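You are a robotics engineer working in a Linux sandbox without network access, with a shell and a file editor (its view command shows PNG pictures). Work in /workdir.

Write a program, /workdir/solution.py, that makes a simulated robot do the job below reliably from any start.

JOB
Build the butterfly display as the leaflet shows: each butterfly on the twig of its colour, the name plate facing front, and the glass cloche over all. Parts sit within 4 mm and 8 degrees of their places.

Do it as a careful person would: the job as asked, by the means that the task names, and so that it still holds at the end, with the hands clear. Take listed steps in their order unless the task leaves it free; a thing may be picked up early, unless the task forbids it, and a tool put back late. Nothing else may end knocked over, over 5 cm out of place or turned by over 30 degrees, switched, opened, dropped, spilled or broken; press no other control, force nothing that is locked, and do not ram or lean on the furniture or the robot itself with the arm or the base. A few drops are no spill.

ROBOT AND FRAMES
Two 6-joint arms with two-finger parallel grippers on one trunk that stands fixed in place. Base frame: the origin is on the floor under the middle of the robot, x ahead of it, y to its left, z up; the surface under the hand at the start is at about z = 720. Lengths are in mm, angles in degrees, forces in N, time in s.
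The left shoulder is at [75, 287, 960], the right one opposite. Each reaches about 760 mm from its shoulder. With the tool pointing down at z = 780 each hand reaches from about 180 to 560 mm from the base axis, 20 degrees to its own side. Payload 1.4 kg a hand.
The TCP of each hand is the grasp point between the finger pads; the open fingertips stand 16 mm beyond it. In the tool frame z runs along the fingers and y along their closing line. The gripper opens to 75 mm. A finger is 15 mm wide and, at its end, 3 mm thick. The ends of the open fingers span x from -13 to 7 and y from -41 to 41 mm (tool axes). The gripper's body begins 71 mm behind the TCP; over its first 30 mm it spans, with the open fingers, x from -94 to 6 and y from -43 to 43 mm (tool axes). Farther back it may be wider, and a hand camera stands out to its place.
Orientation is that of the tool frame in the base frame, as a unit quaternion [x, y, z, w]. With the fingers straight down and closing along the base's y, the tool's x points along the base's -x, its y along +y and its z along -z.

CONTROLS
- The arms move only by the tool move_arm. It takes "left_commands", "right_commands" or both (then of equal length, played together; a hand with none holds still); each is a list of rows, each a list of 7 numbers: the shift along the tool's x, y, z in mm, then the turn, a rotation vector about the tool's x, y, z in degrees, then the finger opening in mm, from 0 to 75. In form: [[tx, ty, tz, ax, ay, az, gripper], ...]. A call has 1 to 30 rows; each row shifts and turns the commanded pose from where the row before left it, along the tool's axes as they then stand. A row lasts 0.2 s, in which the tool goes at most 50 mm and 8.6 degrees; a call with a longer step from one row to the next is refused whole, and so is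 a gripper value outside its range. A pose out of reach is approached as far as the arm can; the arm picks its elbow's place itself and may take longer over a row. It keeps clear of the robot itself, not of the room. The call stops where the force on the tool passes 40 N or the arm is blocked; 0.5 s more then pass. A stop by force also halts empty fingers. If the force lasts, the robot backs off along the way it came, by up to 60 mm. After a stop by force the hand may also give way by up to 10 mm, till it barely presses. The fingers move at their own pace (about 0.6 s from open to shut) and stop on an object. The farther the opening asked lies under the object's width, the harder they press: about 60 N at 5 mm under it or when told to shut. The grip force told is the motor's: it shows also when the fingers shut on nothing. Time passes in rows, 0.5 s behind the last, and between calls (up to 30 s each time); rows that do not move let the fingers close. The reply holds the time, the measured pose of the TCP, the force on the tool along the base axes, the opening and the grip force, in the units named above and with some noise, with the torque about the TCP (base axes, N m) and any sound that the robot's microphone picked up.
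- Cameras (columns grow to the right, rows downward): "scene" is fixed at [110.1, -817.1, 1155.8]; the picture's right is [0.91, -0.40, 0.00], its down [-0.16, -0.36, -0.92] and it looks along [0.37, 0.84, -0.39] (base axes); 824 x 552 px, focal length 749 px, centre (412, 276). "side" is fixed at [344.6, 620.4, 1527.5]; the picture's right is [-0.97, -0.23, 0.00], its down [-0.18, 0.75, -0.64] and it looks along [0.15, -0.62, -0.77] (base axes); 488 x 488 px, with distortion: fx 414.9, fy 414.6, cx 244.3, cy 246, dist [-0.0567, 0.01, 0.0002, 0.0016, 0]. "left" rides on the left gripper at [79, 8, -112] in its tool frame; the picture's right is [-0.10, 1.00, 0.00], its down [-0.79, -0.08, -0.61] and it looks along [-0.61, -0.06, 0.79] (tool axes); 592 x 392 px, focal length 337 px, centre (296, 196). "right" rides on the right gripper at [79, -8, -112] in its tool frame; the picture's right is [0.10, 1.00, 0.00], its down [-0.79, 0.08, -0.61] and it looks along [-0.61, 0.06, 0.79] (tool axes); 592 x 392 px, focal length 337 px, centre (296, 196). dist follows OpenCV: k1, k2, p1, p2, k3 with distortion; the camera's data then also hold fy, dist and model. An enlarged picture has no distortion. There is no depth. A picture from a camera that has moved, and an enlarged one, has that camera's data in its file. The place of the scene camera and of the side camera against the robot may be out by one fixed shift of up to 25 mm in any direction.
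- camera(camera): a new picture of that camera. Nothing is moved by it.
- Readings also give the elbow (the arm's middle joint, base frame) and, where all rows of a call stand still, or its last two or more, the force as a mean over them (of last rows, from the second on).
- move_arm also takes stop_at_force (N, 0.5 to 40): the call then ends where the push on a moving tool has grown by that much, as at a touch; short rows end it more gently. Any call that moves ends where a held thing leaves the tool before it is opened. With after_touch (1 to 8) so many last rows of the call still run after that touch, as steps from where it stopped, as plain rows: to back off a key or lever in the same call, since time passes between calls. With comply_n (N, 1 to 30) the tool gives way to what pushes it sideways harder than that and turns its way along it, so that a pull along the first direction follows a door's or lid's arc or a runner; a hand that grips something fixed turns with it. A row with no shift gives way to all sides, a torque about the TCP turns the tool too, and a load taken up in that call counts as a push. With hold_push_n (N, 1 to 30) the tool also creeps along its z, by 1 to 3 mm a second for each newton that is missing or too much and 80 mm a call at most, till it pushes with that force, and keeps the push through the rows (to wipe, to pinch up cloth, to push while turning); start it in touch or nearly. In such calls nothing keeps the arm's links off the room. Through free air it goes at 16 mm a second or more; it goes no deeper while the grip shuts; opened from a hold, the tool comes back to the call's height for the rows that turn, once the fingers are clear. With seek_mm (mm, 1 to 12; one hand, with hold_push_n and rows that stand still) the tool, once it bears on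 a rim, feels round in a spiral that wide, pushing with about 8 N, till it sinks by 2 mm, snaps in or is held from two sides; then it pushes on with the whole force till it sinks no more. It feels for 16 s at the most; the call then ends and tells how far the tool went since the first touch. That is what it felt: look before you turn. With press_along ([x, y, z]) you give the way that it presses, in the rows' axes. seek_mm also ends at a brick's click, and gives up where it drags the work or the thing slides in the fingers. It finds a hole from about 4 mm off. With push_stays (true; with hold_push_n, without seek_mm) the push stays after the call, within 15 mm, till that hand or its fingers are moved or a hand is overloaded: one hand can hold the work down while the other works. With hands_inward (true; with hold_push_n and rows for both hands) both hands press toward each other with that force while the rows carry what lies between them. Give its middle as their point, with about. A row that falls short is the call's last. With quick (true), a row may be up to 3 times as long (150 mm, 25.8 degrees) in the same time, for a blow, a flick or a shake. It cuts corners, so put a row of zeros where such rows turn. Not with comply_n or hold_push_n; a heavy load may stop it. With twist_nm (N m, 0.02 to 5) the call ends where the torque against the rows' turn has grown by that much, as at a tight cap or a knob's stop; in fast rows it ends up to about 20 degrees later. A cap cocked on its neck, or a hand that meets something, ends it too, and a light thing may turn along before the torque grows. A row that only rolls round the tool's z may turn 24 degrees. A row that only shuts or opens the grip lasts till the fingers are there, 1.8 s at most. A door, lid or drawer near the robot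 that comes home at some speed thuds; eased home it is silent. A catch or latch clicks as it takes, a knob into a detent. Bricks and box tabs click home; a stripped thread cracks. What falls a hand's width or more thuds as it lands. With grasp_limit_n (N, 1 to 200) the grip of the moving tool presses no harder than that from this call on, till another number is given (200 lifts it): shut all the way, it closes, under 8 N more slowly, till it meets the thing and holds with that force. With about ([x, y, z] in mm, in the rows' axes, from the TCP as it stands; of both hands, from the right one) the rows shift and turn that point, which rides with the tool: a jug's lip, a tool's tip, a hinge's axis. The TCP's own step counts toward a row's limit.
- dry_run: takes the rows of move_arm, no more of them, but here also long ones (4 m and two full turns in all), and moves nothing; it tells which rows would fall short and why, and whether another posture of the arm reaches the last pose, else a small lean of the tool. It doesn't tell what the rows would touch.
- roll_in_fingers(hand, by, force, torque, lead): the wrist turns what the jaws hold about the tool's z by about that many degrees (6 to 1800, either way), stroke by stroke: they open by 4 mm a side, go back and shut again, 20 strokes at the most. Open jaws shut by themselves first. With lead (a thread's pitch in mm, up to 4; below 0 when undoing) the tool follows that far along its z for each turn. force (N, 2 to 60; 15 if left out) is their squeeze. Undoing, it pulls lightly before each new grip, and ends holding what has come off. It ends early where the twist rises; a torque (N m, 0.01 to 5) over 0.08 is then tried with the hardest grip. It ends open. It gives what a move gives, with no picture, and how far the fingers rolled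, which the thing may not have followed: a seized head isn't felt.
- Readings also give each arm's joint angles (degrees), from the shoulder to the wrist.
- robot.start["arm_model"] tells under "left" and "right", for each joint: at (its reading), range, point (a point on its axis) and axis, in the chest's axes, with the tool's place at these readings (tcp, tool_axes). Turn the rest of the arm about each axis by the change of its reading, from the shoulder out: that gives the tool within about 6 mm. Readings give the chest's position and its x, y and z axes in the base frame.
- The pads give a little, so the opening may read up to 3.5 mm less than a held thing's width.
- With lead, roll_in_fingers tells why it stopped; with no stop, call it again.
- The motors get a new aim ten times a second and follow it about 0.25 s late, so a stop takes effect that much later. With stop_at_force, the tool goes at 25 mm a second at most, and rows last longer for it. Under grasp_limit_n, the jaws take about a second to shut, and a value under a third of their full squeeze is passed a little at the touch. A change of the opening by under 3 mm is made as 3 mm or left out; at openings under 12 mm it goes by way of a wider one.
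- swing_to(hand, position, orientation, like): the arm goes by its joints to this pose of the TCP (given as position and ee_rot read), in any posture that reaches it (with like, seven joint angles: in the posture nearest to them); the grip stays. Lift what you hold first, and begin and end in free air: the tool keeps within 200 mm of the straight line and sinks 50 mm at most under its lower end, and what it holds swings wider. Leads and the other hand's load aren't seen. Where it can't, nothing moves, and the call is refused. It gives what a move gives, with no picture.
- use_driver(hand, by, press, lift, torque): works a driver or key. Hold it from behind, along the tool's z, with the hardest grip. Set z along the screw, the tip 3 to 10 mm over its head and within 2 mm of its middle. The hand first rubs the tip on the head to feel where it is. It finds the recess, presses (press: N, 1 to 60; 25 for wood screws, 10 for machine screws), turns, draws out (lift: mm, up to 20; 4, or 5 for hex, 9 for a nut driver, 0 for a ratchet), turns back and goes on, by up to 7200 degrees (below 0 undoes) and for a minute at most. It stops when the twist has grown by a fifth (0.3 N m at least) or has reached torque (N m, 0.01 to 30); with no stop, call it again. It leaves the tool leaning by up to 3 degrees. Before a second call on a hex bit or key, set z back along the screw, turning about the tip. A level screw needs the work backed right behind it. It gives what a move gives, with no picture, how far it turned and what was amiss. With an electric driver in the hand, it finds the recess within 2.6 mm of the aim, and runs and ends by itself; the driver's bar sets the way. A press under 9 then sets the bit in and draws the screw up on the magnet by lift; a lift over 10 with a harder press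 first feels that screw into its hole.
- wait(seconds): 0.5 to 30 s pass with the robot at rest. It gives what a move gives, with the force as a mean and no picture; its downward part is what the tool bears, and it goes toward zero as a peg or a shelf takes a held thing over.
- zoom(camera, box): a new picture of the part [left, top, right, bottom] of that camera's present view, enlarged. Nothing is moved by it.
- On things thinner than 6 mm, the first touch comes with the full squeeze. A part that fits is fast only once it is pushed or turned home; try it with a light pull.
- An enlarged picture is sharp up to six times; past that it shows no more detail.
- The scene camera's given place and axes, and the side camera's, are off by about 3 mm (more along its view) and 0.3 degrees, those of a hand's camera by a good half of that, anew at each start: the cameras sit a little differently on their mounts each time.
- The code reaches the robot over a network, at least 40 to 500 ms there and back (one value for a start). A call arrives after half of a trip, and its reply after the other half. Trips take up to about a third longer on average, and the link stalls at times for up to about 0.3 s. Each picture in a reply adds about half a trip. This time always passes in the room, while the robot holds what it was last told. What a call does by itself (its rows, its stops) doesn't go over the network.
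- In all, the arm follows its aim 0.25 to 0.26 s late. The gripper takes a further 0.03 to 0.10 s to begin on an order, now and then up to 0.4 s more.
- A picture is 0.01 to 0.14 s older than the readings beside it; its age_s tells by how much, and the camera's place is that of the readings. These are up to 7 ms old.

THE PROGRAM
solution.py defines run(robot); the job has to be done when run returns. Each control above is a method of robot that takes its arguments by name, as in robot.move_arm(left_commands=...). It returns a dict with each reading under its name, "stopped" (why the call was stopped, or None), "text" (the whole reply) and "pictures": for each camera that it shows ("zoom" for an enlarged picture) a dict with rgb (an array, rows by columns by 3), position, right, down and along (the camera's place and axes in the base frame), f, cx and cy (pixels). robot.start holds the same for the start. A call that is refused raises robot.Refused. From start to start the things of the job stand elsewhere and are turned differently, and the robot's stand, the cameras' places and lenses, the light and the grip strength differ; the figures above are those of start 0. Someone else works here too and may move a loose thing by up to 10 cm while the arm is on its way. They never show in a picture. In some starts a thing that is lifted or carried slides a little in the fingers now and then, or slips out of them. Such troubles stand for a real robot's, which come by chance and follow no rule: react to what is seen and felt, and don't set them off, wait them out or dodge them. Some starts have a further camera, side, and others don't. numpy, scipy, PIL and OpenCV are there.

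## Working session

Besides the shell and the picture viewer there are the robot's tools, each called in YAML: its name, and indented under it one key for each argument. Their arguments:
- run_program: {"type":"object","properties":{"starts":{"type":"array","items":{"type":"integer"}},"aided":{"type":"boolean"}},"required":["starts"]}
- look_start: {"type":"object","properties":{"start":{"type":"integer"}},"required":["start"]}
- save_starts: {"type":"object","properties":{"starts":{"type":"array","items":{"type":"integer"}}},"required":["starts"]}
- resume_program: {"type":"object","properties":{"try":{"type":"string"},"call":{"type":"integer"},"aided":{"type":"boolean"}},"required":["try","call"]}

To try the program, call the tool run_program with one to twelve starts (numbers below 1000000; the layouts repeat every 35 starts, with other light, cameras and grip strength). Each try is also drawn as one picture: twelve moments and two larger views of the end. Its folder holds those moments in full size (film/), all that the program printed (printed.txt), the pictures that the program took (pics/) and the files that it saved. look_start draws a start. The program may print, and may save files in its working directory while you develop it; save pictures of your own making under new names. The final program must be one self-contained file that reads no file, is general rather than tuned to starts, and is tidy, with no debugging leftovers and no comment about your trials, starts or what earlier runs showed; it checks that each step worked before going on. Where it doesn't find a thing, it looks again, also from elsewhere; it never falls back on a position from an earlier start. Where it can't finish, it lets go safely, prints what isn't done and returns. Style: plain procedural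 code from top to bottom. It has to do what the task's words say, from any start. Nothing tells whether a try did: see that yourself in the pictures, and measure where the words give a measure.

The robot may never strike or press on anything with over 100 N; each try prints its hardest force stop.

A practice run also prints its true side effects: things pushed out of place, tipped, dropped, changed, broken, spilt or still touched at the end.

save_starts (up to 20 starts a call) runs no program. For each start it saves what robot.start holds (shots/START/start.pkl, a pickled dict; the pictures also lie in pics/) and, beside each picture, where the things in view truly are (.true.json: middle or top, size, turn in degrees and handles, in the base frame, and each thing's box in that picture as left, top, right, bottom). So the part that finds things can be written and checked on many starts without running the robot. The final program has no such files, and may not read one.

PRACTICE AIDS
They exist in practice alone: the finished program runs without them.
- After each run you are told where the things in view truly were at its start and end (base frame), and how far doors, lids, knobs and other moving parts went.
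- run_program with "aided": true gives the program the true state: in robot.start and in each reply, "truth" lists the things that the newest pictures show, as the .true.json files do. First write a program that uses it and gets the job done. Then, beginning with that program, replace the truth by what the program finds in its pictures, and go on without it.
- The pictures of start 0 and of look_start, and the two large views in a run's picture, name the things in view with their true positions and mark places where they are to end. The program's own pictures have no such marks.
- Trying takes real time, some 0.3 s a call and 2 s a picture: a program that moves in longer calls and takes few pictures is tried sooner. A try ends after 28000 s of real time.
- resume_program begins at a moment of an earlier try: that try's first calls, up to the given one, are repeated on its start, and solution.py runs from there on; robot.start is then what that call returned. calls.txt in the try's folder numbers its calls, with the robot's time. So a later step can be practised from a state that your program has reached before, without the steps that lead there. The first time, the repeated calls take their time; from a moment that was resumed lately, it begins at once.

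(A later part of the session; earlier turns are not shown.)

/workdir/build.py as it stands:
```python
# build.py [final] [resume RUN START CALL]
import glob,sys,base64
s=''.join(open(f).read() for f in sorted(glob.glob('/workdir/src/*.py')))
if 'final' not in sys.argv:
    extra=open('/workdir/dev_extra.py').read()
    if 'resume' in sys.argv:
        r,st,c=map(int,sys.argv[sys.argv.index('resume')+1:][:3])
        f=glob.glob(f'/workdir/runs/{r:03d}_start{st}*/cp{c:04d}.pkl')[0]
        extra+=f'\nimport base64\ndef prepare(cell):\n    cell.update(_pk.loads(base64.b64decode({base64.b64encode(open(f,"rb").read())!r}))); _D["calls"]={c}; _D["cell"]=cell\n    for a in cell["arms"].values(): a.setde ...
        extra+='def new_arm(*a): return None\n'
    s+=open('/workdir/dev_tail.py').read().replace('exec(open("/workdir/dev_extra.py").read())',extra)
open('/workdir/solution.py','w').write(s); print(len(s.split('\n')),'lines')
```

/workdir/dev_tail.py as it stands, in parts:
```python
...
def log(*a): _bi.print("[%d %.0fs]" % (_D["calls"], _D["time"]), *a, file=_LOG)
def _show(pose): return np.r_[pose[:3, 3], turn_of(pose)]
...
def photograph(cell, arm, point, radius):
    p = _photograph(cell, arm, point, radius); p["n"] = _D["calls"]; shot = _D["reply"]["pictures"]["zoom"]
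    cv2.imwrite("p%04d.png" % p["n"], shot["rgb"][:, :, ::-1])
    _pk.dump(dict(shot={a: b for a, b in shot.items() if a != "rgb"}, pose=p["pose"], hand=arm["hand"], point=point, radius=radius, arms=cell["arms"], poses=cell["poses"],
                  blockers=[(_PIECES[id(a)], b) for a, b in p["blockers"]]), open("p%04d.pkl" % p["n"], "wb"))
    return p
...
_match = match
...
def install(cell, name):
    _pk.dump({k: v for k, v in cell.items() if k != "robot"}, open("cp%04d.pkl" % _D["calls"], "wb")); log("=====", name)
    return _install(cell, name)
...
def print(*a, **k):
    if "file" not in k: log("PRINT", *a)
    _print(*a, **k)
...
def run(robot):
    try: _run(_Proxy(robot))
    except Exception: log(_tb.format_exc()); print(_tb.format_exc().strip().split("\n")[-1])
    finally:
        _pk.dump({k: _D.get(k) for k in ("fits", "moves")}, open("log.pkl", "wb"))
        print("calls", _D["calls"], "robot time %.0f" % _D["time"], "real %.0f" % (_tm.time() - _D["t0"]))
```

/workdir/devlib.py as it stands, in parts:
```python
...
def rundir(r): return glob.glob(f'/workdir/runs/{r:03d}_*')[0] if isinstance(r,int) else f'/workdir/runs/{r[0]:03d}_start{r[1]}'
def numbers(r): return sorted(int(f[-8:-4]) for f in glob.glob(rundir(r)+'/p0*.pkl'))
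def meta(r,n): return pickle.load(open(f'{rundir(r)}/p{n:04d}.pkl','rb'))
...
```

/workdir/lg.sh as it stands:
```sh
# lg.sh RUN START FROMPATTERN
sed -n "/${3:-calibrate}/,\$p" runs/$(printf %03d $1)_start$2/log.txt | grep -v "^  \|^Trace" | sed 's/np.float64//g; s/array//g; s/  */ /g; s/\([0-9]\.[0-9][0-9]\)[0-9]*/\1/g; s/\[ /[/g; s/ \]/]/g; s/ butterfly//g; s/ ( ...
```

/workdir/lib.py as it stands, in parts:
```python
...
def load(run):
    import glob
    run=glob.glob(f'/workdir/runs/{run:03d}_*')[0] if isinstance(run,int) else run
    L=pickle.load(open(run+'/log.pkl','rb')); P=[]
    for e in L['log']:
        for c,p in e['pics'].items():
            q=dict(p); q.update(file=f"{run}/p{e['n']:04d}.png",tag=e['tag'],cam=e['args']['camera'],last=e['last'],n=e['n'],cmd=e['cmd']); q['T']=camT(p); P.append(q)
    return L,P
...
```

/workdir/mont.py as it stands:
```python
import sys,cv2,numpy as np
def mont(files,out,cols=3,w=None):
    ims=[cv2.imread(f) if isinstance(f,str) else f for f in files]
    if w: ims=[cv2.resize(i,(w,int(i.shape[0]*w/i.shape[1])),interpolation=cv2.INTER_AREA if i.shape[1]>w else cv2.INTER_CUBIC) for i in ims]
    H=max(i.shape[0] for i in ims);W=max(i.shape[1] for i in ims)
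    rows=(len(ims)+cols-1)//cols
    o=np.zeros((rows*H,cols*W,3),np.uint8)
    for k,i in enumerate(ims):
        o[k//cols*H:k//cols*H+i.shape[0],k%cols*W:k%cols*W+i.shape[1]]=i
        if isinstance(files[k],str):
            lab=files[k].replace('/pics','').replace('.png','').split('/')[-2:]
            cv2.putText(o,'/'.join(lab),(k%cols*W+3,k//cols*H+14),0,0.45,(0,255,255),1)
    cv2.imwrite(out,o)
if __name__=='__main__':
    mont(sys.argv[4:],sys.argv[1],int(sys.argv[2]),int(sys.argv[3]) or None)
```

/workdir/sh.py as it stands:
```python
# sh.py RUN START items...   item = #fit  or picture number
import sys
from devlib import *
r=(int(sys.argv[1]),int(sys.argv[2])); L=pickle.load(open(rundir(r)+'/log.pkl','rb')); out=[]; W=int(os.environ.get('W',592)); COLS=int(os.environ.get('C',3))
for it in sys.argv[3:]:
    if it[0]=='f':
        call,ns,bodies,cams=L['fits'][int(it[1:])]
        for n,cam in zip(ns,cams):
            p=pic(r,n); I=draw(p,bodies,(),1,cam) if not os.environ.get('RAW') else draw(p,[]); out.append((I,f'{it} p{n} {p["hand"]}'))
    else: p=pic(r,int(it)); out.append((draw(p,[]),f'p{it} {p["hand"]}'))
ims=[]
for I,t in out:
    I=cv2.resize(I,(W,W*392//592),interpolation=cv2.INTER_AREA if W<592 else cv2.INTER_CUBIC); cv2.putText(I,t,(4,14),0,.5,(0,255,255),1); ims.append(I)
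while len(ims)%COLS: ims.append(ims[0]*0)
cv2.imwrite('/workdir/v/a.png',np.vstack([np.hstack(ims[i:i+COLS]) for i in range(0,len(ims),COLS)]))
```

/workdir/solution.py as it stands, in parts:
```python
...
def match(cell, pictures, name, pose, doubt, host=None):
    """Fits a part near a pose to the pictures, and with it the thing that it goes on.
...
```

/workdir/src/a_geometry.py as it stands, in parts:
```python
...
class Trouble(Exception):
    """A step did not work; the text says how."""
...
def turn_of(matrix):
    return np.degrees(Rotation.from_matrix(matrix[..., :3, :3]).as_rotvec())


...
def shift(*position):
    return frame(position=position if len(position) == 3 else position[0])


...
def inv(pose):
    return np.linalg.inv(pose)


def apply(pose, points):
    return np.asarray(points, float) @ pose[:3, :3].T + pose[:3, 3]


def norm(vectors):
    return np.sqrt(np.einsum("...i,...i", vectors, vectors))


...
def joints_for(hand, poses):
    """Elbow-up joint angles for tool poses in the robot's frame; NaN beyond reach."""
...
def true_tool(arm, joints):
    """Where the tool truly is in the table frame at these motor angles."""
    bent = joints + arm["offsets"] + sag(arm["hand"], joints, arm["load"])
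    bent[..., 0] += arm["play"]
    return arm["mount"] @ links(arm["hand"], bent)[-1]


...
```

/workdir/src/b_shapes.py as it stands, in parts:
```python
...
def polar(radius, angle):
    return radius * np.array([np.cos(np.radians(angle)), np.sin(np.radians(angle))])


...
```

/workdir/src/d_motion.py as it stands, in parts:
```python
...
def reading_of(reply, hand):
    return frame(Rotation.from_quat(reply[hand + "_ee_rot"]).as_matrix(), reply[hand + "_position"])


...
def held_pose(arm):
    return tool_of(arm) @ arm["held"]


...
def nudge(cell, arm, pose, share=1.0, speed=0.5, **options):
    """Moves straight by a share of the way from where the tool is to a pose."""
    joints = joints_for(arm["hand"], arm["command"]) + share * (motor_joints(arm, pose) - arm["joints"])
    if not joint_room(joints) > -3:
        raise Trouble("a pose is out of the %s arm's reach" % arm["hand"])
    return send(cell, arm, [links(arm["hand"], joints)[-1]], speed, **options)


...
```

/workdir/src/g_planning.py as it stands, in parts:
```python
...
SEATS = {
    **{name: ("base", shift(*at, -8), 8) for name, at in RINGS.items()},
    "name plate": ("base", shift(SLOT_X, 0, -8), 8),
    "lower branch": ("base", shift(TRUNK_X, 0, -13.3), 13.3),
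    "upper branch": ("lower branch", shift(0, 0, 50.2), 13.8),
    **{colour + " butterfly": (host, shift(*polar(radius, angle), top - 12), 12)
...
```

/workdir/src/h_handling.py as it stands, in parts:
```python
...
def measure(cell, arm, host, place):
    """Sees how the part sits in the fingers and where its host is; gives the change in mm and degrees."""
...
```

View /workdir/v/a.png

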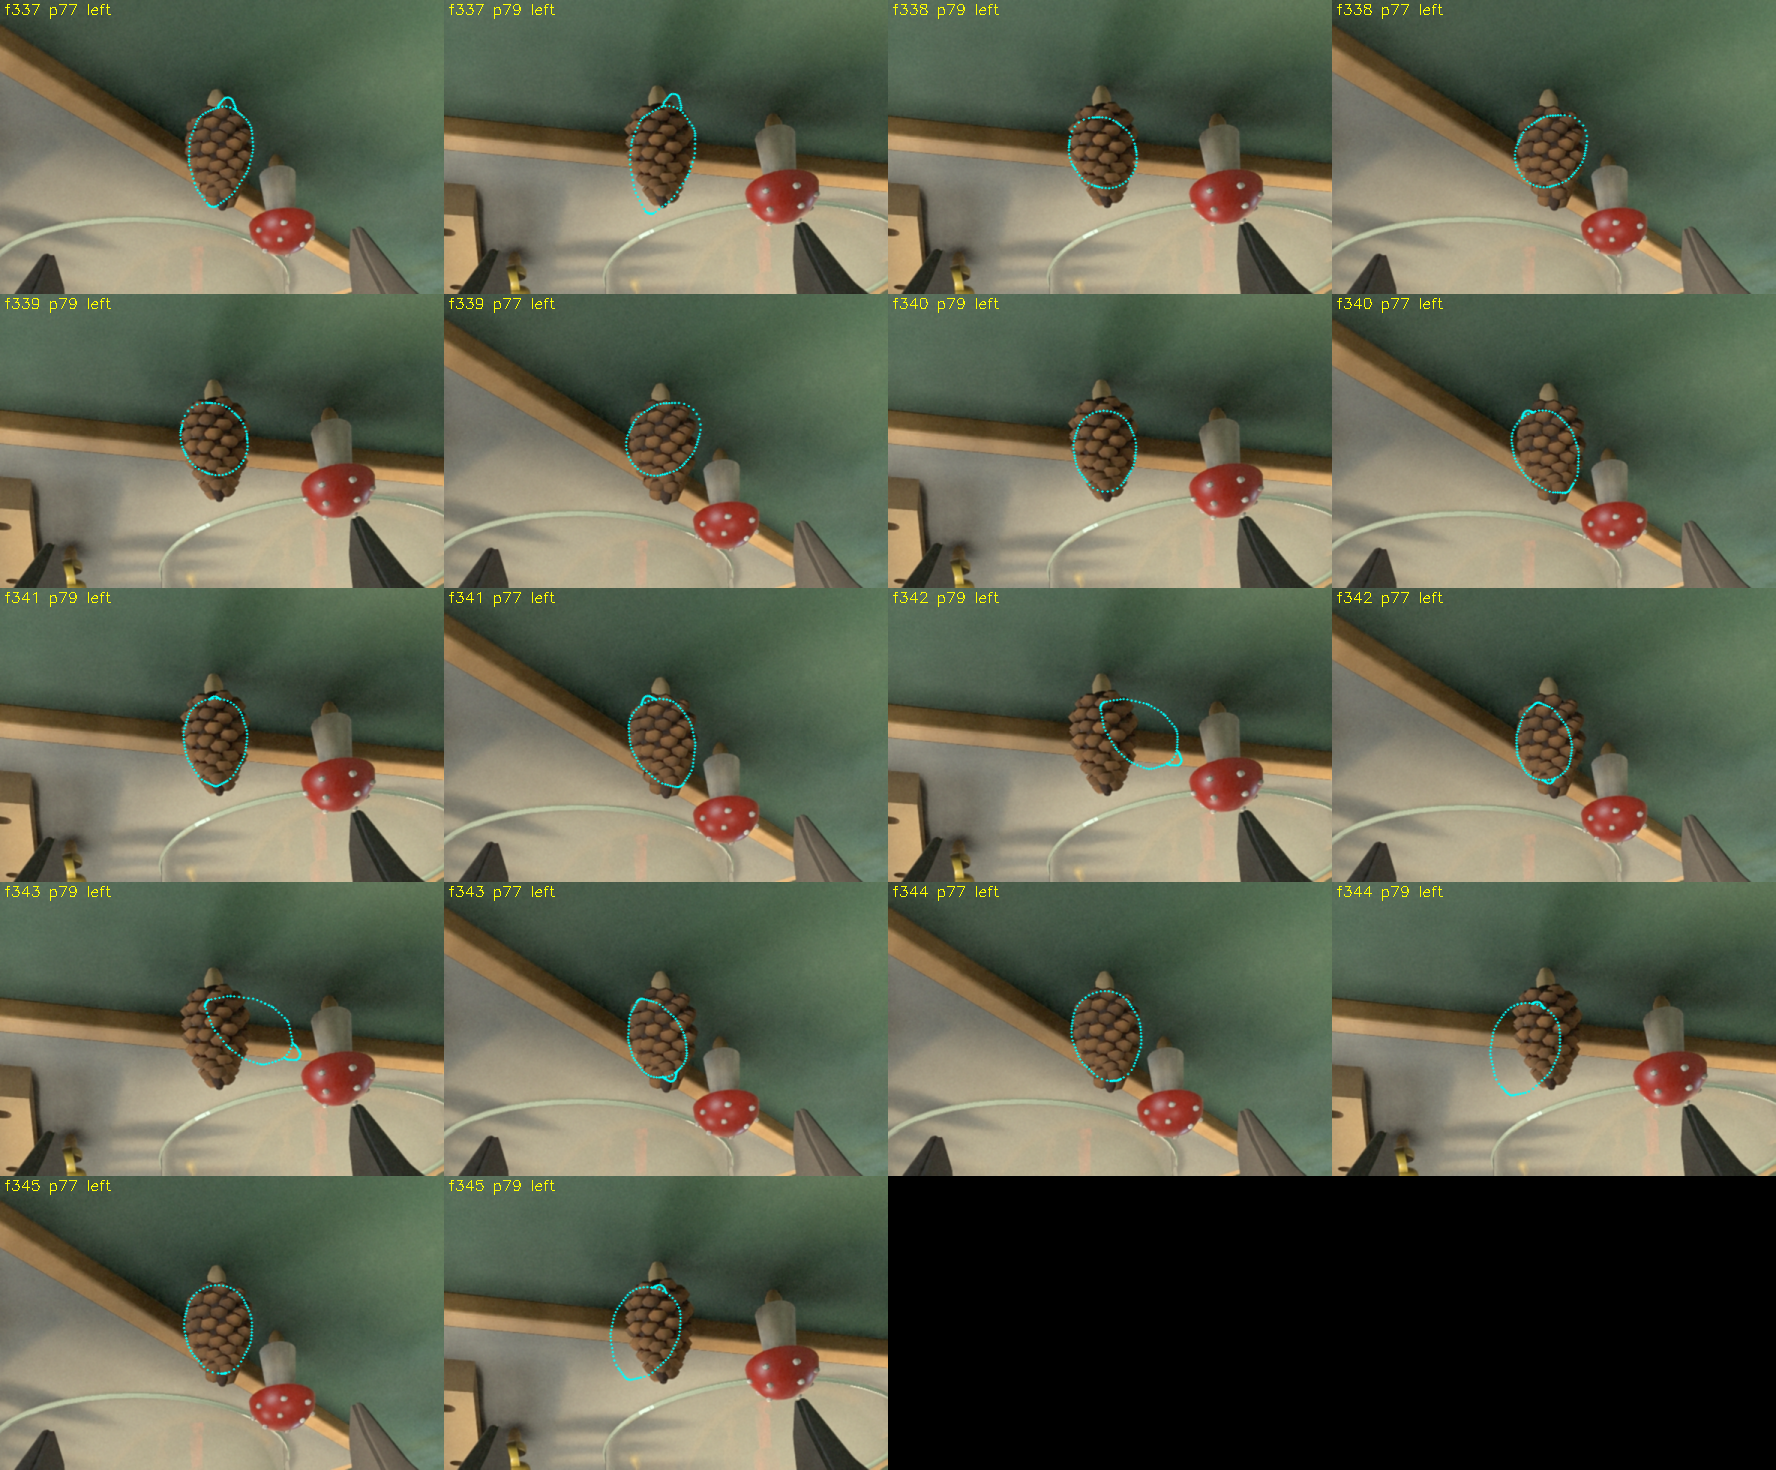

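```bash
cd /workdir && ./lg.sh 17 18 | sed -n '71,400p' | grep -v "match\|locate$\|is_seated\|PRINT" | head -60; echo; echo START2; tail -n 12 runs/017_start2/log.txt | cut -c1-200; ls runs/017_start2 | head -30; tail -5 runs/017_start2/calls.txt
```

```text
[192 309s] plan fir cone merit -20 left [0 -2 25] y177 p-96 STOP [-114. 90. -30. -49. 69. 62.]
[223 348s] put
[223 348s] ===== snail
[228 358s] guesses snail [0.34 0.3 0.23 0.18] (([-145., 4., -17.]), 'tilt 65')
[234 369s] guesses snail [0.37 0.21 0.2] (([-151., -1., -9.]), 'tilt 96')
[240 380s] guesses snail [0.52 0.49 0.44 0.35 0.29] (([-192., 356., -26.]), 'tilt 63')
[244 388s] guesses snail [0.2 0.16] (([-171., 311., -37.]), 'tilt 107')
[248 395s] guesses snail [0.65 0.55 0.48 0.31] (([-174., 345., -23.]), 'tilt 97')
[248 395s] plan snail merit -29 left [2 0 20] y-180 p-80 STOP [-36. 145. -27. 116. 21. -116.]
[250 404s] take TROUBLE it is no longer where it was
[250 404s] ===== snail
[254 410s] guesses snail [0.29 0.27 0.23] (([-186., 315., -6.]), 'tilt 22')
[260 422s] guesses snail [0.77 0.56 0.4 0.25] (([-74., 360., -21.]), 'tilt 2')
[264 428s] plan snail merit -1 left [-1 -1 18] y-150 p40
[275 444s] take width 20.0
[299 478s] sink True [-0.19 0.51 -0.88]
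[302 482s] put
[304 482s] ===== toadstool
[308 494s] plan toadstool merit -1 left [1 -1 31] y-40 p40
[324 515s] take width 23.5
[346 544s] sink True [-0.26 -0.12 0.1]
[349 548s] put
[351 548s] ===== name plate
[356 559s] plan name plate merit -4 right [0 1 19] y90 p10
[367 576s] take width 3.9
[428 647s] sink False [0.23 0.01 7.49]
[428 647s] put TROUBLE it does not go in
[430 650s] plan name plate merit 0 right [-1 -8 17] y104 p15
[475 700s] sink False [0.59 0.51 8.73]
[475 700s] put TROUBLE it does not go in
[477 703s] plan name plate merit 1 right [-3 -7 18] y101 p17
[528 761s] sink False [-0.61 -0.34 7.55]
[528 761s] put TROUBLE it does not go in
[530 764s] plan name plate merit -4 right [-3 -11 16] y106 p19
[536 769s] put TROUBLE it has turned in the fingers
[538 773s] plan name plate merit -27 right [-3 -12 16] y107 p30 STOP [-140. 0. -31. 0. 0. 0.]
[598 843s] sink False [0.67 0.72 8.08]
[598 843s] put TROUBLE it does not go in
[600 846s] plan name plate merit -19 right [-2 -10 18] y102 p36 STOP [-140. 0. -31. 0. 0. 0.]
[612 859s] put TROUBLE it has turned in the fingers
[620 873s] set_down
[620 873s] ===== name plate
[625 884s] guesses name plate [0.55 0.48 0.43 0.41 0.41] (([-162., -128., -30.]), 'tilt 29')
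[625 884s] plan name plate merit -9 right [0 1 19] y-90 p-10
[637 902s] take width 3.9
[695 971s] sink False [0.36 1.11 8.]
[695 971s] put TROUBLE it does not go in
[697 974s] plan name plate merit -4 right [-1 1 16] y-92 p-6
[732 1012s] sink True [0.78 0.74 1.85]
[735 1017s] put
[737 1017s] ===== name plate
[742 1028s] guesses name plate [0.5 0.43 0.37 0.36 0.27] (([-17., -5., -18.]), 'tilt 31')
[748 1041s] guesses name plate [0.48 0.45 0.4 0.4 0.38 0.05] (([-45., 3., -0.]), 'tilt 27')
[752 1048s] guesses name plate [0.56 0.48 0.47 0.47 0.39 0.37] (([-140., 1., -13.]), 'tilt 12')
[752 1048s] plan name plate merit -5 right [0 1 19] y90 p10
[755 1052s] take TROUBLE it is no longer where it was
[755 1052s] ===== name plate
[759 1060s] guesses name plate [0.46 0.1] (([-172., -12., -49.]), 'tilt 129')
[765 1072s] guesses name plate [0.57 0.55 0.55 0.49 0.48 0.08] (([-99., -28., 60.]), 'tilt 22')
[769 1079s] guesses name plate [0.47 0.34 0.31 0.31 0.28 0.] (([-62., -35., 149.]), 'tilt 29')

START2
[77 105s] guesses upper branch [0.82 0.82 0.82 0.79 0.19] (array([128., 177.,  -3.]), 'tilt 0')
[77 105s] guesses name plate [0.78] (array([-139.,    0.,  -19.]), 'tilt 2')
[77 105s] guesses green butterfly [0.7  0.24 0.24 0.24 0.23] (array([  55., -140.,   -4.]), 'tilt 1')
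[77 105s] guesses white butterfly [0.78 0.43 0.4  0.4  0.39] (array([ -96., -305.,   -3.]), 'tilt 1')
[77 105s] guesses orange butterfly [0.6  0.59 0.59 0.51 0.46 0.44 0.43 0.42 0.42 0.41 0.34 0.27 0.24 0.24 0.23] (array([  55., -290.,   -4.]), 'tilt 0')
[77 105s] guesses blue butterfly [0.69 0.27 0.24 0.23 0.23] (array([ -20., -260.,   -4.]), 'tilt 1')
[77 105s] guesses purple butterfly [0.76 0.26 0.23 0.23 0.23] (array([ -20., -185.,   -4.]), 'tilt 0')
[77 105s] guesses teal butterfly [0.7  0.25 0.24 0.23 0.23] (array([ -21., -334.,   -4.]), 'tilt 1')
[77 105s] guesses pink butterfly [0.8  0.3  0.27 0.24 0.24] (array([ -95., -230.,   -4.]), 'tilt 0')
[77 105s] guesses red butterfly [0.64 0.64 0.64 0.48 0.44 0.43 0.41 0.4  0.36 0.29 0.27 0.27 0.26 0.24 0.23] (array([  56., -215.,   -5.]), 'tilt 0')
[77 105s] guesses yellow butterfly [0.69 0.35 0.27 0.26 0.23] (array([ -96., -379.,   -4.]), 'tilt 0')
[77 105s] guesses toadstool [0.85 0.48 0.32 0.22 0.12] (array([-64., 344., -29.]), 'tilt 76')
calls.txt
film
film.png
log.txt
p0004.pkl
p0004.png
p0005.pkl
p0005.png
p0007.pkl
p0007.png
p0009.pkl
p0009.png
p0011.pkl
p0011.png
p0013.pkl
p0013.png
p0015.pkl
p0015.png
p0017.pkl
p0017.png
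p0019.pkl
p0019.png
p0021.pkl
p0021.png
p0023.pkl
p0023.png
p0025.pkl
p0025.png
p0027.pkl
p0027.png
73 100.7 s zoom
74 102.5 s move_arm
75 102.6 s zoom
76 105.0 s move_arm
77 105.1 s zoom
```

```bash
cd /workdir && ./lg.sh 17 7 "=====" | grep -v "locate$\|PRINT" | grep -n "=====\|TROUBLE\|!\|is_seated.*\(True\|False\)" | grep -v "is_seated.*False \[-\?[0-9][0-9]" | head -70
```

```text
1:[76 141s] ===== fir cone
13:[117 214s] is_seated fir cone True [-0.8 2.1 -0.2 2.5 -1.2 81.2]
14:[117 214s] ===== snail
29:[172 308s] is_seated snail True [-0.1 -0.2 -0.7 0. 1. 12.4]
30:[172 308s] ===== toadstool
43:[211 375s] is_seated toadstool True [-0.4 0.2 -0.7 1. 0.1 -2.4]
44:[211 375s] ===== name plate
59:[252 442s] is_seated name plate True [-0.3 -0.2 -0.4 -0.2 -0.9 -0.1]
61:[262 467s] is_seated fir cone True [-0.2 0.3 0. -0.3 0.2 82.]
63:[262 467s] is_seated snail True [-0. 0.2 0.4 -1.4 1.1 12.3]
65:[262 467s] is_seated toadstool True [-1. -0.6 -0.6 -0.6 1.4 -2.]
67:[262 467s] is_seated name plate True [-0.9 0.4 -1.2 0.4 2.1 -0.]
69:[262 467s] ===== lower branch
81:[304 538s] is_seated lower branch True [-0.3 -0.2 -0.7 -0.2 0.4 0.]
82:[304 538s] ===== blue
94:[342 601s] is_seated blue True [-0.4 -0.1 -0.1 0.2 -0.8 0.1]
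95:[342 601s] ===== white
107:[376 659s] is_seated white True [-0.1 -0.9 0.2 -0.9 -3.3 -0.2]
108:[376 659s] ===== green
110:[380 669s] is_seated green False [7.9 -116. -51.3 -0.7 -0.2 -1.3]
121:[421 729s] is_seated green True [0.1 0.3 0.4 -0.2 2.7 -0.3]
122:[421 729s] ===== orange
134:[462 795s] is_seated orange True [-0.4 0.5 -0.5 0.2 -0. -4.4]
136:[472 818s] is_seated fir cone True [-1.2 0.5 0. 0.8 1.5 82.2]
138:[472 818s] is_seated snail True [-1.1 0.5 0.1 -1.2 3.6 12.1]
140:[472 818s] is_seated toadstool True [-1. -0.6 -0.6 -0.8 1.4 -4.3]
142:[472 818s] is_seated name plate True [-0.8 0.5 -1.4 0. 1.9 -0.1]
144:[472 818s] is_seated lower branch True [-0.2 0.5 -0.6 -0.1 0.4 0.1]
146:[472 818s] is_seated blue True [0.2 -0.6 0.5 -3.7 0.5 -1.3]
148:[472 818s] is_seated white True [0. -0.4 0.6 -3.4 -0.3 0.9]
150:[472 818s] is_seated green True [0.7 0. 0.1 -0. -1.2 -0.5]
152:[472 818s] is_seated orange True [-0.4 0.7 -0.3 0.2 0.1 -4.]
154:[472 818s] ===== upper branch
166:[510 895s] is_seated upper branch True [-0.2 -0. -0.3 0. 0.5 0.3]
167:[510 895s] ===== pink
179:[548 956s] is_seated pink True [0.9 0.4 0.5 -1. -0.3 -0.3]
180:[548 956s] ===== yellow
190:[584 1022s] ! right None ['heard: thud']
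193:[588 1025s] ===== yellow
197:[593 1038s] plan TROUBLE no grip reaches both the part and its seat
198:[593 1038s] ===== yellow
204:[607 1093s] is_seated yellow False [-1.6 -366.2 -107.7 1.1 -0.7 16.5]
215:[644 1151s] is_seated yellow False [0.2 -0.8 0.3 -1.8 2.5 14.4]
216:[644 1151s] ===== yellow
219:[649 1164s] is_seated yellow False [0.6 0.2 0.1 1.9 2.6 123.5]
225:[669 1200s] put TROUBLE it does not sit in the fingers as expected
228:[676 1210s] put TROUBLE it does not sit in the fingers as expected
231:[683 1220s] put TROUBLE it does not sit in the fingers as expected
234:[689 1229s] put TROUBLE it does not sit in the fingers as expected
236:[693 1240s] put TROUBLE the left hand finds no place to look from
238:[697 1247s] put TROUBLE the left hand finds no place to look from
240:[704 1262s] ===== purple
253:[755 1341s] is_seated purple True [0.6 -0.9 0.9 -1.3 -0.1 0.3]
254:[755 1341s] ===== teal
264:[789 1420s] put TROUBLE the left hand finds no place to look from
269:[804 1447s] ===== teal
279:[864 1551s] put TROUBLE it does not go in
285:[889 1584s] put TROUBLE it does not go in
286:[891 1588s] plan TROUBLE no grip reaches both the part and its seat
287:[891 1588s] plan TROUBLE no grip reaches both the part and its seat
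288:[891 1588s] plan TROUBLE no grip reaches both the part and its seat
289:[891 1588s] plan TROUBLE no grip reaches both the part and its seat
291:[898 1604s] ===== teal
302:[938 1667s] ===== teal
312:[983 1748s] put TROUBLE it does not go in
321:[1013 1786s] is_seated teal True [0. -0.2 0. -2.1 1.4 -0.6]
322:[1013 1786s] ===== red
332:[1048 1850s] put TROUBLE it does not go in
337:[1068 1877s] put TROUBLE it does not go in
344:[1093 1908s] is_seated red True [0.6 0.2 -0. 0. 0.6 -4.5]
```

```bash
cd /workdir && ./lg.sh 17 7 "=====" | grep -v "locate$\|PRINT" | sed -n '180,226p'; ./lg.sh 17 15 "=====" | grep -v "locate$\|PRINT" | grep -n "=====\|TROUBLE\|!" | awk '{print}' | cut -c1-90 | head -60
```

```text
[548 956s] ===== yellow
[552 966s] match #365 [550, 552] yellow [-93.4 -378.2 -31.5 0.4 -0.4 0.7] d[1.4 1.4 0.4 0.3 -1.2 0.4] r0.79 s[0.71]
[552 966s] is_seated yellow False [-72.3 -408.5 -105.2 0.2 -0.5 0.4]
[552 966s] plan yellow merit -2 right [0 0 18] y-79 p0
[555 974s] match #366 [555] yellow [-94.2 -379.3 -31. -0.1 -0.3 1.2] d[-0.8 -1.1 0.5 -0.5 0.1 0.5] r0.70 s[0.71]
[557 976s] match #369 [557] yellow [-94.6 -380.3 -31.3 -0.1 -0.3 0.3] d[-0.4 -1. -0.3 0. 0. -0.9] r0.68 s[0.67]
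[563 986s] take width 10.4
[569 1000s] match #371 [568, 569] yellow [-20.7 29.5 99.5 0.5 0.3 0.2] d[0.7 -0.7 0.5 0.1 0.5 0.1] r0.61 s[0.67 0.84]
[575 1007s] match #372 [574, 575] yellow [-24.2 30.6 90.6 -0.5 -0.4 -0.2] d[-0.1 0. -0.2 -0.6 -0.6 -0.] r0.64 s[0.73 0.83]
[583 1020s] sink True [-1.63 6.93 1.04]
[584 1022s] ! right None ['heard: thud']
[586 1025s] put
[588 1025s] match #374 [587, 588] yellow [-24. 35.6 75.8 0.7 0.1 -2.] d[0.4 -1.6 -0.3 -0.2 -0.4 -2.3] r0.18 s[0.28 0.86]
[588 1025s] ===== yellow
[593 1038s] match #376 [591, 593] yellow [-26.2 38.1 76.5 2.8 2.1 1.7] d[-1.8 0.9 0.4 1.9 1.5 1.5] r0.08 s[0.28 0.89]
[593 1038s] guesses yellow [0.57 0.45 0.45 0.44 0.44 0.43 0.14] (([116., -2., 8.]), 'tilt 134')
[593 1038s] is_seated yellow False [117.4 -34.6 -46.4 36.6 130.4 15.6]
[593 1038s] plan TROUBLE no grip reaches both the part and its seat
[593 1038s] ===== yellow
[597 1071s] match #393 [595, 597] yellow [95.2 -2.7 28.1 35. 128.3 15.2] d[-0.2 0.1 -0.2 -1.2 -2.1 -0.3] r0.04 s[0.07]
[597 1071s] guesses yellow [0.46 0.46 0.38 0.37 0.33] (([63., -77., 109.]), 'tilt 58')
[603 1083s] guesses yellow [0.57 0.56 0.5 0.49 0.49 0.49 0.49 0.47 0.45 0.44 0.15] (([-51., -57., 47.]), 'tilt 40')
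[607 1093s] match #426 [605, 607] yellow [-34.2 -62.6 25.2 25.8 -36.7 -102.5] d[-0.9 -1.3 0.2 -1.7 1.9 -1.9] r0.04 s[0.07]
[607 1093s] guesses yellow [0.67 0.6 0.58 0.56 0.54 0.53 0.51 0.48 0.46 0.39 0.39 0.33 0.08 0.06 0.] (([-20., -336., -6.]), 'tilt 2')
[607 1093s] is_seated yellow False [-1.6 -366.2 -107.7 1.1 -0.7 16.5]
[607 1093s] plan yellow merit -24 right [0 0 20] y-90 p0
[610 1101s] match #459 [610] yellow [-17.3 -333.4 -34.9 0.6 -3.3 17.9] d[2. 2.3 -0.4 -0.3 -2.4 0.6] r0.49 s[0.45]
[612 1104s] match #460 [612] yellow [-16.9 -333.2 -34.7 1. -4.8 18.3] d[0.4 0.1 0.2 0.6 -1.4 0.4] r0.61 s[0.62]
[618 1114s] take width 10.4
[623 1124s] match #463 [622, 623] yellow [-23.6 30.5 102.7 3.6 -1.4 3.5] d[-0.2 -0.2 3.4 3.5 -0.9 -0.] r0.35 s[0.66 0.82]
[628 1130s] match #464 [627, 628] yellow [-20.5 28.8 91.3 1.2 -0.3 3.6] d[0.8 -0.8 0.3 0.9 -0.4 0.] r0.35 s[0.66 0.83]
[631 1133s] match #466 [630, 631] yellow [-22.7 30.7 92.4 0.6 -0.1 3.6] d[-0.2 0.6 -0.1 0.3 -0.2 -0.] r0.35 s[0.66 0.81]
[639 1146s] sink True [0.08 -0.29 0.29]
[642 1151s] put
[644 1151s] match #469 [643, 644] yellow [-22.6 28.7 75.2 -1.2 2.7 16.2] d[-0.3 -0.7 0.4 -1.6 2.5 12.6] r0.57 s[0.67 0.89]
[644 1151s] is_seated yellow False [0.2 -0.8 0.3 -1.8 2.5 14.4]
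[644 1151s] ===== yellow
[649 1164s] match #471 [647, 649] yellow [-22.3 29.6 75.1 -0.7 2.2 15.4] d[0.2 0.9 -0.1 0.5 -0.4 -0.8] r0.22 s[0.48 0.83]
[649 1164s] guesses yellow [0.56 0.56 0.45 0.43 0.37 0.03] (([-21., 30., 103.]), 'tilt 2')
[649 1164s] is_seated yellow False [0.6 0.2 0.1 1.9 2.6 123.5]
[649 1164s] plan yellow merit -3 right [0 0 20] y-79 p10
[652 1170s] match #485 [652] yellow [-22.4 31.1 74.7 3.2 0.1 134.3] d[-0. 1.4 0. 2.1 0.1 8.7] r0.42 s[0.53]
[654 1173s] match #487 [654] yellow [-23.4 33.8 74.7 5.9 -2.7 139.7] d[-1. 2.7 -0. 2.9 1. 5.4] r0.38 s[0.57]
[664 1189s] take width 10.4
[669 1200s] match #489 [668, 669] yellow [-22.2 31.6 98. 0.1 2.8 2.2] d[-0.2 1.3 -1.2 -0.4 3.2 0.1] r0.27 s[0.65 0.82]
[669 1200s] put TROUBLE it does not sit in the fingers as expected
[671 1205s] plan yellow merit 1 right [1 1 20] y-79 p10
1:[77 119s] ===== fir cone
8:[92 158s] put TROUBLE there is no clear way for the left arm
10:[92 158s] put TROUBLE there is no clear way for the left arm
12:[92 158s] put TROUBLE there is no clear way for the left arm
14:[92 158s] put TROUBLE there is no clear way for the left arm
16:[92 158s] put TROUBLE there is no clear way for the left arm
18:[92 158s] put TROUBLE there is no clear way for the left arm
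20:[99 202s] ===== fir cone
32:[134 263s] ===== fir cone
45:[176 327s] ===== snail
59:[221 389s] ===== toadstool
73:[283 475s] ===== name plate
86:[325 538s] ===== name plate
98:[340 570s] ===== lower branch
112:[385 635s] ===== blue
125:[424 694s] ===== white
138:[456 742s] ===== green
148:[490 792s] put TROUBLE it does not go in
159:[553 862s] ===== green
172:[594 924s] ===== green
185:[629 978s] ===== orange
198:[666 1033s] ===== orange
213:[712 1109s] ===== orange
221:[731 1149s] plan TROUBLE no grip reaches both the part and its seat
222:[731 1149s] ===== orange
225:[735 1184s] plan TROUBLE no grip reaches both the part and its seat
226:[735 1184s] ===== orange
229:[739 1220s] plan TROUBLE no grip reaches both the part and its seat
230:[739 1220s] ===== orange
233:[743 1251s] plan TROUBLE no grip reaches both the part and its seat
234:[743 1251s] ===== orange
237:[747 1287s] plan TROUBLE no grip reaches both the part and its seat
238:[747 1287s] ===== orange
241:[751 1319s] plan TROUBLE no grip reaches both the part and its seat
242:[751 1319s] ===== orange
245:[755 1352s] plan TROUBLE no grip reaches both the part and its seat
246:[755 1352s] ===== orange
249:[759 1383s] plan TROUBLE no grip reaches both the part and its seat
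250:[759 1383s] ===== orange
253:[763 1415s] plan TROUBLE no grip reaches both the part and its seat
254:[763 1415s] ===== orange
257:[767 1427s] plan TROUBLE no grip reaches both the part and its seat
```

```bash
cd /workdir && cat > mv.py <<'E'
# mv.py RUN START FROM TO : tool poses (table frame) after each move, and command
import sys
from devlib import *
r=(int(sys.argv[1]),int(sys.argv[2])); a,b=int(sys.argv[3]),int(sys.argv[4])
L=pickle.load(open(rundir(r)+'/log.pkl','rb')); n=max(x for x in numbers(r) if x<=max(a,numbers(r)[0])); M=meta(r,n)
for c,h,k,rep,cmd in L['moves']:
    if a<=c<=b:
        arm=M['arms'][h]; q=joints_for(h,reading_of(rep,h)); qc=joints_for(h,cmd); T=true_tool(arm,q); Tc=true_tool(arm,qc)
        P=(T@arm['held'])[:3,3] if arm['holds'] else T[:3,3]; Pc=(Tc@arm['held'])[:3,3] if arm['holds'] else Tc[:3,3]
        print(c,h[0],len(k[h+'_commands']),'at',P.round(1),'cmd',Pc.round(1),'dq',(qc-q).round(1),'F',np.array(rep[h+'_contact_force']).round(0),'w',rep[h+'_width'])
E
python3 mv.py 17 7 575 586; python3 sh.py 17 7 f372 f374
```

```text
576 r 1 at [-22.4  30.8  93.2] cmd [-22.1  32.3  93.4] dq [ 0.   0.7 -1.   0.8  0.3  0.1] F [4. 2. 2.] w 10.4
577 r 1 at [-22.6  30.1  90. ] cmd [-22.   31.3  90.4] dq [ 0.1  0.7 -1.   0.9  0.1  0.3] F [ 2. -0.  1.] w 10.4
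578 r 1 at [-23.1  29.6  88.9] cmd [-21.8  30.8  89.8] dq [-0.   0.6 -1.   0.7  0.2 -0. ] F [-1. -1.  0.] w 10.4
579 r 1 at [-23.2  30.   89.1] cmd [-21.3  30.8  90.1] dq [-0.1  0.5 -0.9  0.6  0.3 -0.1] F [ 1. -0.  0.] w 10.4
580 r 2 at [-21.4  29.3  83.8] cmd [-20.6  30.8  83.7] dq [ 0.   0.6 -0.8  0.5  0.2 -0. ] F [1. 2. 0.] w 10.4
581 r 2 at [-22.4  33.1  80.7] cmd [-21.1  30.9  75.1] dq [-0.1  1.2 -0.4  0.  -0.6  0.1] F [-1.  0.  4.] w 10.4
582 r 2 at [-22.9  34.3  78.8] cmd [-21.4  29.6  69.7] dq [ 0.2  1.4 -0.1 -0.3 -1.8  0.7] F [-1.  0.  5.] w 10.4
583 r 2 at [-24.6  37.6  76.3] cmd [-21.4  27.7  66.2] dq [-0.2  1.3  0.1 -0.4 -2.6  0.5] F [-2.  0.  6.] w 10.4
584 r 2 at [-21.7  30.2  70.4] cmd [-21.4  27.7  66.2] dq [-0.1  1.  -0.5  0.4 -0.5  0.3] F [-2. -0.  2.] w 22.4
585 r 2 at [-23.   28.4  77.2] cmd [-21.4  27.9  80.3] dq [ 0.2  0.1 -0.9  1.  -0.6  0.4] F [-1. -1. -0.] w 22.4
586 r 3 at [-21.5  28.8 112.8] cmd [-20.6  29.7 118.6] dq [ 0.2 -0.2 -1.2  1.1 -0.2  0.1] F [-2. -1. -4.] w 22.4
```

View /workdir/v/a.png

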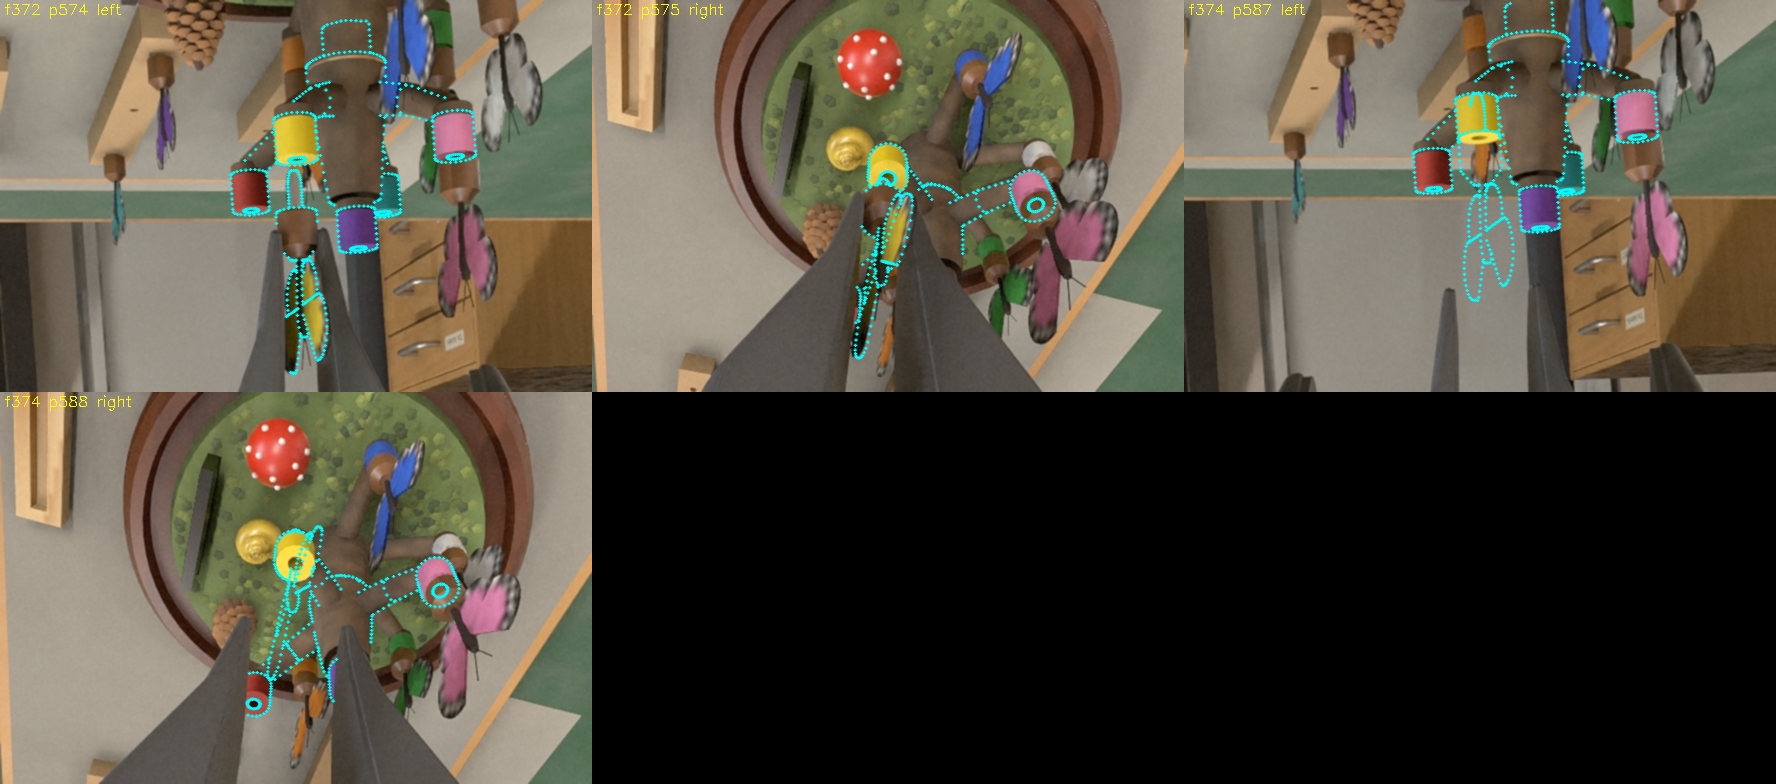

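```bash
cd /workdir && ls runs; grep -l "seek" runs/*/log.txt runs/*/printed.txt runs/*/solution.py 2>/dev/null; for f in runs/016_* runs/017_*; do echo $f $(grep -h "sink" $f/log.txt | grep -c True) $(grep -h "sink" $f/log.txt | grep -c False); done; python3 - <<'E'
import re,glob
for f in sorted(glob.glob('/workdir/runs/017_*/log.txt')):
    out=[];name=None;last=0
    for l in open(f):
        m=re.match(r'\[(\d+) ',l)
        if not m: continue
        c=int(m.group(1))
        if '=====' in l: name=l.split('=====')[1].strip()[:4]
        if ' sink ' in l and 'TROUBLE' not in l: out.append('%s:%d%s'%(name,c-last,'' if 'True' in l else 'F'))
        last=c if ' match ' in l else last
    print(f[-22:-8],' '.join(out[:40]))
E
```

```text
002_start0
004_start0
005_start0
006_start0
007_start0
008_start0
009_start0
010_start1
011_start1
012_start11
012_start13
012_start15
012_start18
012_start2
012_start7
013_start0
014_start0
015_start0
015_start7
016_start0
016_start7
016_start9
017_start0
017_start15
017_start18
017_start2
017_start7
017_start9
runs/010_start1/solution.py
runs/011_start1/solution.py
runs/012_start11/solution.py
runs/012_start13/solution.py
runs/012_start15/solution.py
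runs/012_start18/solution.py
runs/012_start2/solution.py
runs/012_start7/solution.py
runs/013_start0/solution.py
runs/014_start0/solution.py
runs/015_start0/solution.py
runs/015_start7/solution.py
runs/016_start0/solution.py
runs/016_start7/solution.py
runs/016_start9/solution.py
runs/017_start0/solution.py
runs/017_start15/solution.py
runs/017_start18/solution.py
runs/017_start2/solution.py
runs/017_start7/solution.py
runs/017_start9/solution.py
runs/016_start0 0 0
runs/016_start7 0 0
runs/016_start9 0 0
runs/017_start0 16 2
runs/017_start15 12 1
runs/017_start18 12 9
runs/017_start2 0 0
runs/017_start7 16 5
runs/017_start9 16 1
uns/017_start0 fir :8 snai:8 toad:4 name:9 lowe:8 blue:7 whit:9 gree:8 oran:7 uppe:5 pink:8 yell:10F yell:10 yell:5 purp:9 teal:33F teal:6 red :6
ns/017_start15 fir :7 snai:8 toad:28 name:7 lowe:10 blue:5 whit:3 gree:8F gree:29 gree:8 gree:4 oran:7 oran:8
ns/017_start18 snai:4 toad:6 name:36F name:27F name:39F name:35F name:35F name:12 fir :6 name:7 toad:9 snai:14 snai:8 snai:12 snai:6 name:28F name:31F name:27F name:30F snai:6 snai:5
uns/017_start2 
uns/017_start7 fir :5 snai:6 toad:6 name:4 lowe:7 blue:7 whit:5 gree:7 oran:4 uppe:2 pink:10 yell:8 yell:8 purp:17 teal:31F teal:8F teal:11F teal:7 red :6F red :8F red :7
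uns/017_start9 fir :10 snai:7 toad:18 name:4 lowe:11 blue:5 whit:8 gree:5 oran:5 oran:9F oran:7 uppe:4 pink:8 yell:9 purp:7 teal:4 red :3
```

```bash
cd /workdir && cat > dev_extra.py <<'E'
def print(*a, **k): log("PRINT", *a)
def complete(cell, names, tries):
    install(cell, "yellow butterfly"); raise Trouble("end")
def sink(cell, arm, goal, entry):
    name = arm["holds"]; host = SEATS[name][0]; place = inv(cell["poses"][host]) @ goal; held0 = arm["held"]
    def offset(): return held_pose(arm)[:3, 3] - goal[:3, 3] - [0, 0, entry]
    def aim(height, share=1.0, aside=(0, 0)): nudge(cell, arm, shift(*aside, entry + height) @ goal @ inv(arm["held"]), share, 0.1)
    def look(tag):
        point = apply(goal, (0, 0, entry + 8)); pics = [photograph(cell, a, point, 22) for a in cell["arms"].values()]
        c = dict(cell, poses=dict(cell["poses"])); pose, r = _match(c, pics, name, held_pose(arm), (2, 2, 2, 5, 5, .2), host)
        rel = inv(c["poses"][host] @ place) @ pose
        log("X", tag, pics[0]["n"], "read", offset().round(1), "seen", (rel[:3, 3] - [0, 0, entry]).round(1), turn_of(rel).round(1), "r%.2f" % r, "dq", (joints_for(arm["hand"], arm["command"]) - arm["joints"]).round(1), "w", arm["width"])
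    rng = np.random.default_rng(1)
    for k, d in enumerate((0, 0, 0, 1.5, 1.5, 1.5, 2.5, 2.5, 2.5, 3.5, 3.5, 0)):
        o = polar(d, rng.uniform(0, 360))
        for index in range(10):
            if norm(offset()[:2] - o) < 0.45 + 0.07 * index and 0.5 < offset()[2] < 3.5: break
            aim(2, 0.75, o)
        log("X cycle", k, o.round(1), index, offset().round(1))
        aim(-3, 1, o); look("a")
        aim(-6, 0.8, o); look("b")
        aim(5, 1, o); aim(5, .8)
        measure(cell, arm, host, place); goal = cell["poses"][host] @ place
        log("X grip", _show(inv(held0) @ arm["held"]).round(1))
    raise SystemExit
E
sed -i 's/    except Exception: log(_tb.format_exc())/    except SystemExit: pass\n    except Exception: log(_tb.format_exc())/' dev_tail.py; ls runs/017_start7/cp05*; python3 build.py resume 17 7 548; cat runs/017_start7/calls.txt | sed -n '545,550p'
```

```text
runs/017_start7/cp0510.pkl
runs/017_start7/cp0548.pkl
runs/017_start7/cp0588.pkl
runs/017_start7/cp0593.pkl
1887 lines
545 954.1 s move_arm
546 955.6 s move_arm
547 956.2 s zoom
548 957.0 s zoom
549 962.4 s move_arm
550 963.0 s zoom
```

resume_program:
  try: "017_start7"
  call: 548

```text
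start 7: the program ran to its end; ended at 1166 s after 187 calls; force stops 0; side effects: flutter yellow is still touched; picture: runs/018_start7/film.png
truly, at the start (base frame, mm): round cloche base middle [419.0, -159.0, 747.0], turned -90.0 degrees; lower branch middle [350.0, 31.0, 765.0], turned -90.0 degrees; blue butterfly middle [400.0, -419.0, 763.0], turned -90.0 degrees; orange butterfly middle [476.0, -449.0, 763.0], turned -90.0 degrees; white butterfly middle [326.0, -464.0, 763.0], turned -90.0 degrees; green butterfly middle [475.0, -299.0, 763.0], turned -90.0 degrees; upper branch middle [439.0, 47.0, 764.0], turned 122.0 degrees; yellow butterfly middle [326.0, -539.0, 763.0], turned -90.0 degrees; red butterfly middle [475.0, -374.0, 763.0], turned -90.0 degrees; pink butterfly middle [325.0, -389.0, 763.0], turned -90.0 degrees; teal butterfly middle [401.0, -494.0, 763.0], turned -90.0 degrees; purple butterfly middle [400.0, -344.0, 763.0], turned -90.0 degrees; snail shell middle [342.0, 322.0, 735.0], turned -71.0 degrees; toadstool middle [280.0, 246.0, 750.0], turned -147.0 degrees; fir cone middle [275.0, 128.0, 751.0], turned -44.0 degrees; butterfly name plate middle [279.0, -159.0, 748.0], turned -90.0 degrees
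truly, at the end (base frame, mm): round cloche base middle [419.0, -159.0, 747.0], turned -90.0 degrees; lower branch middle [440.0, -158.0, 784.0], turned -89.0 degrees; blue butterfly middle [423.0, -105.0, 816.0], turned -90.0 degrees; orange butterfly middle [424.0, -210.0, 816.0], turned -94.0 degrees; white butterfly middle [465.0, -131.0, 816.0], turned -89.0 degrees; green butterfly middle [465.0, -183.0, 816.0], turned -90.0 degrees; upper branch middle [420.0, -159.0, 837.0], turned -84.0 degrees; yellow butterfly middle [394.0, -131.0, 887.0], turned -90.0 degrees; red butterfly middle [475.0, -374.0, 763.0], turned -90.0 degrees; pink butterfly middle [440.0, -124.0, 870.0], turned -92.0 degrees; teal butterfly middle [401.0, -494.0, 763.0], turned -90.0 degrees; purple butterfly middle [400.0, -344.0, 763.0], turned -90.0 degrees; snail shell middle [386.0, -159.0, 773.0], turned -20.0 degrees; toadstool middle [385.0, -116.0, 778.0], turned -179.0 degrees; fir cone middle [385.0, -201.0, 779.0], turned -112.0 degrees; butterfly name plate middle [359.0, -159.0, 771.0], turned -90.0 degrees
```

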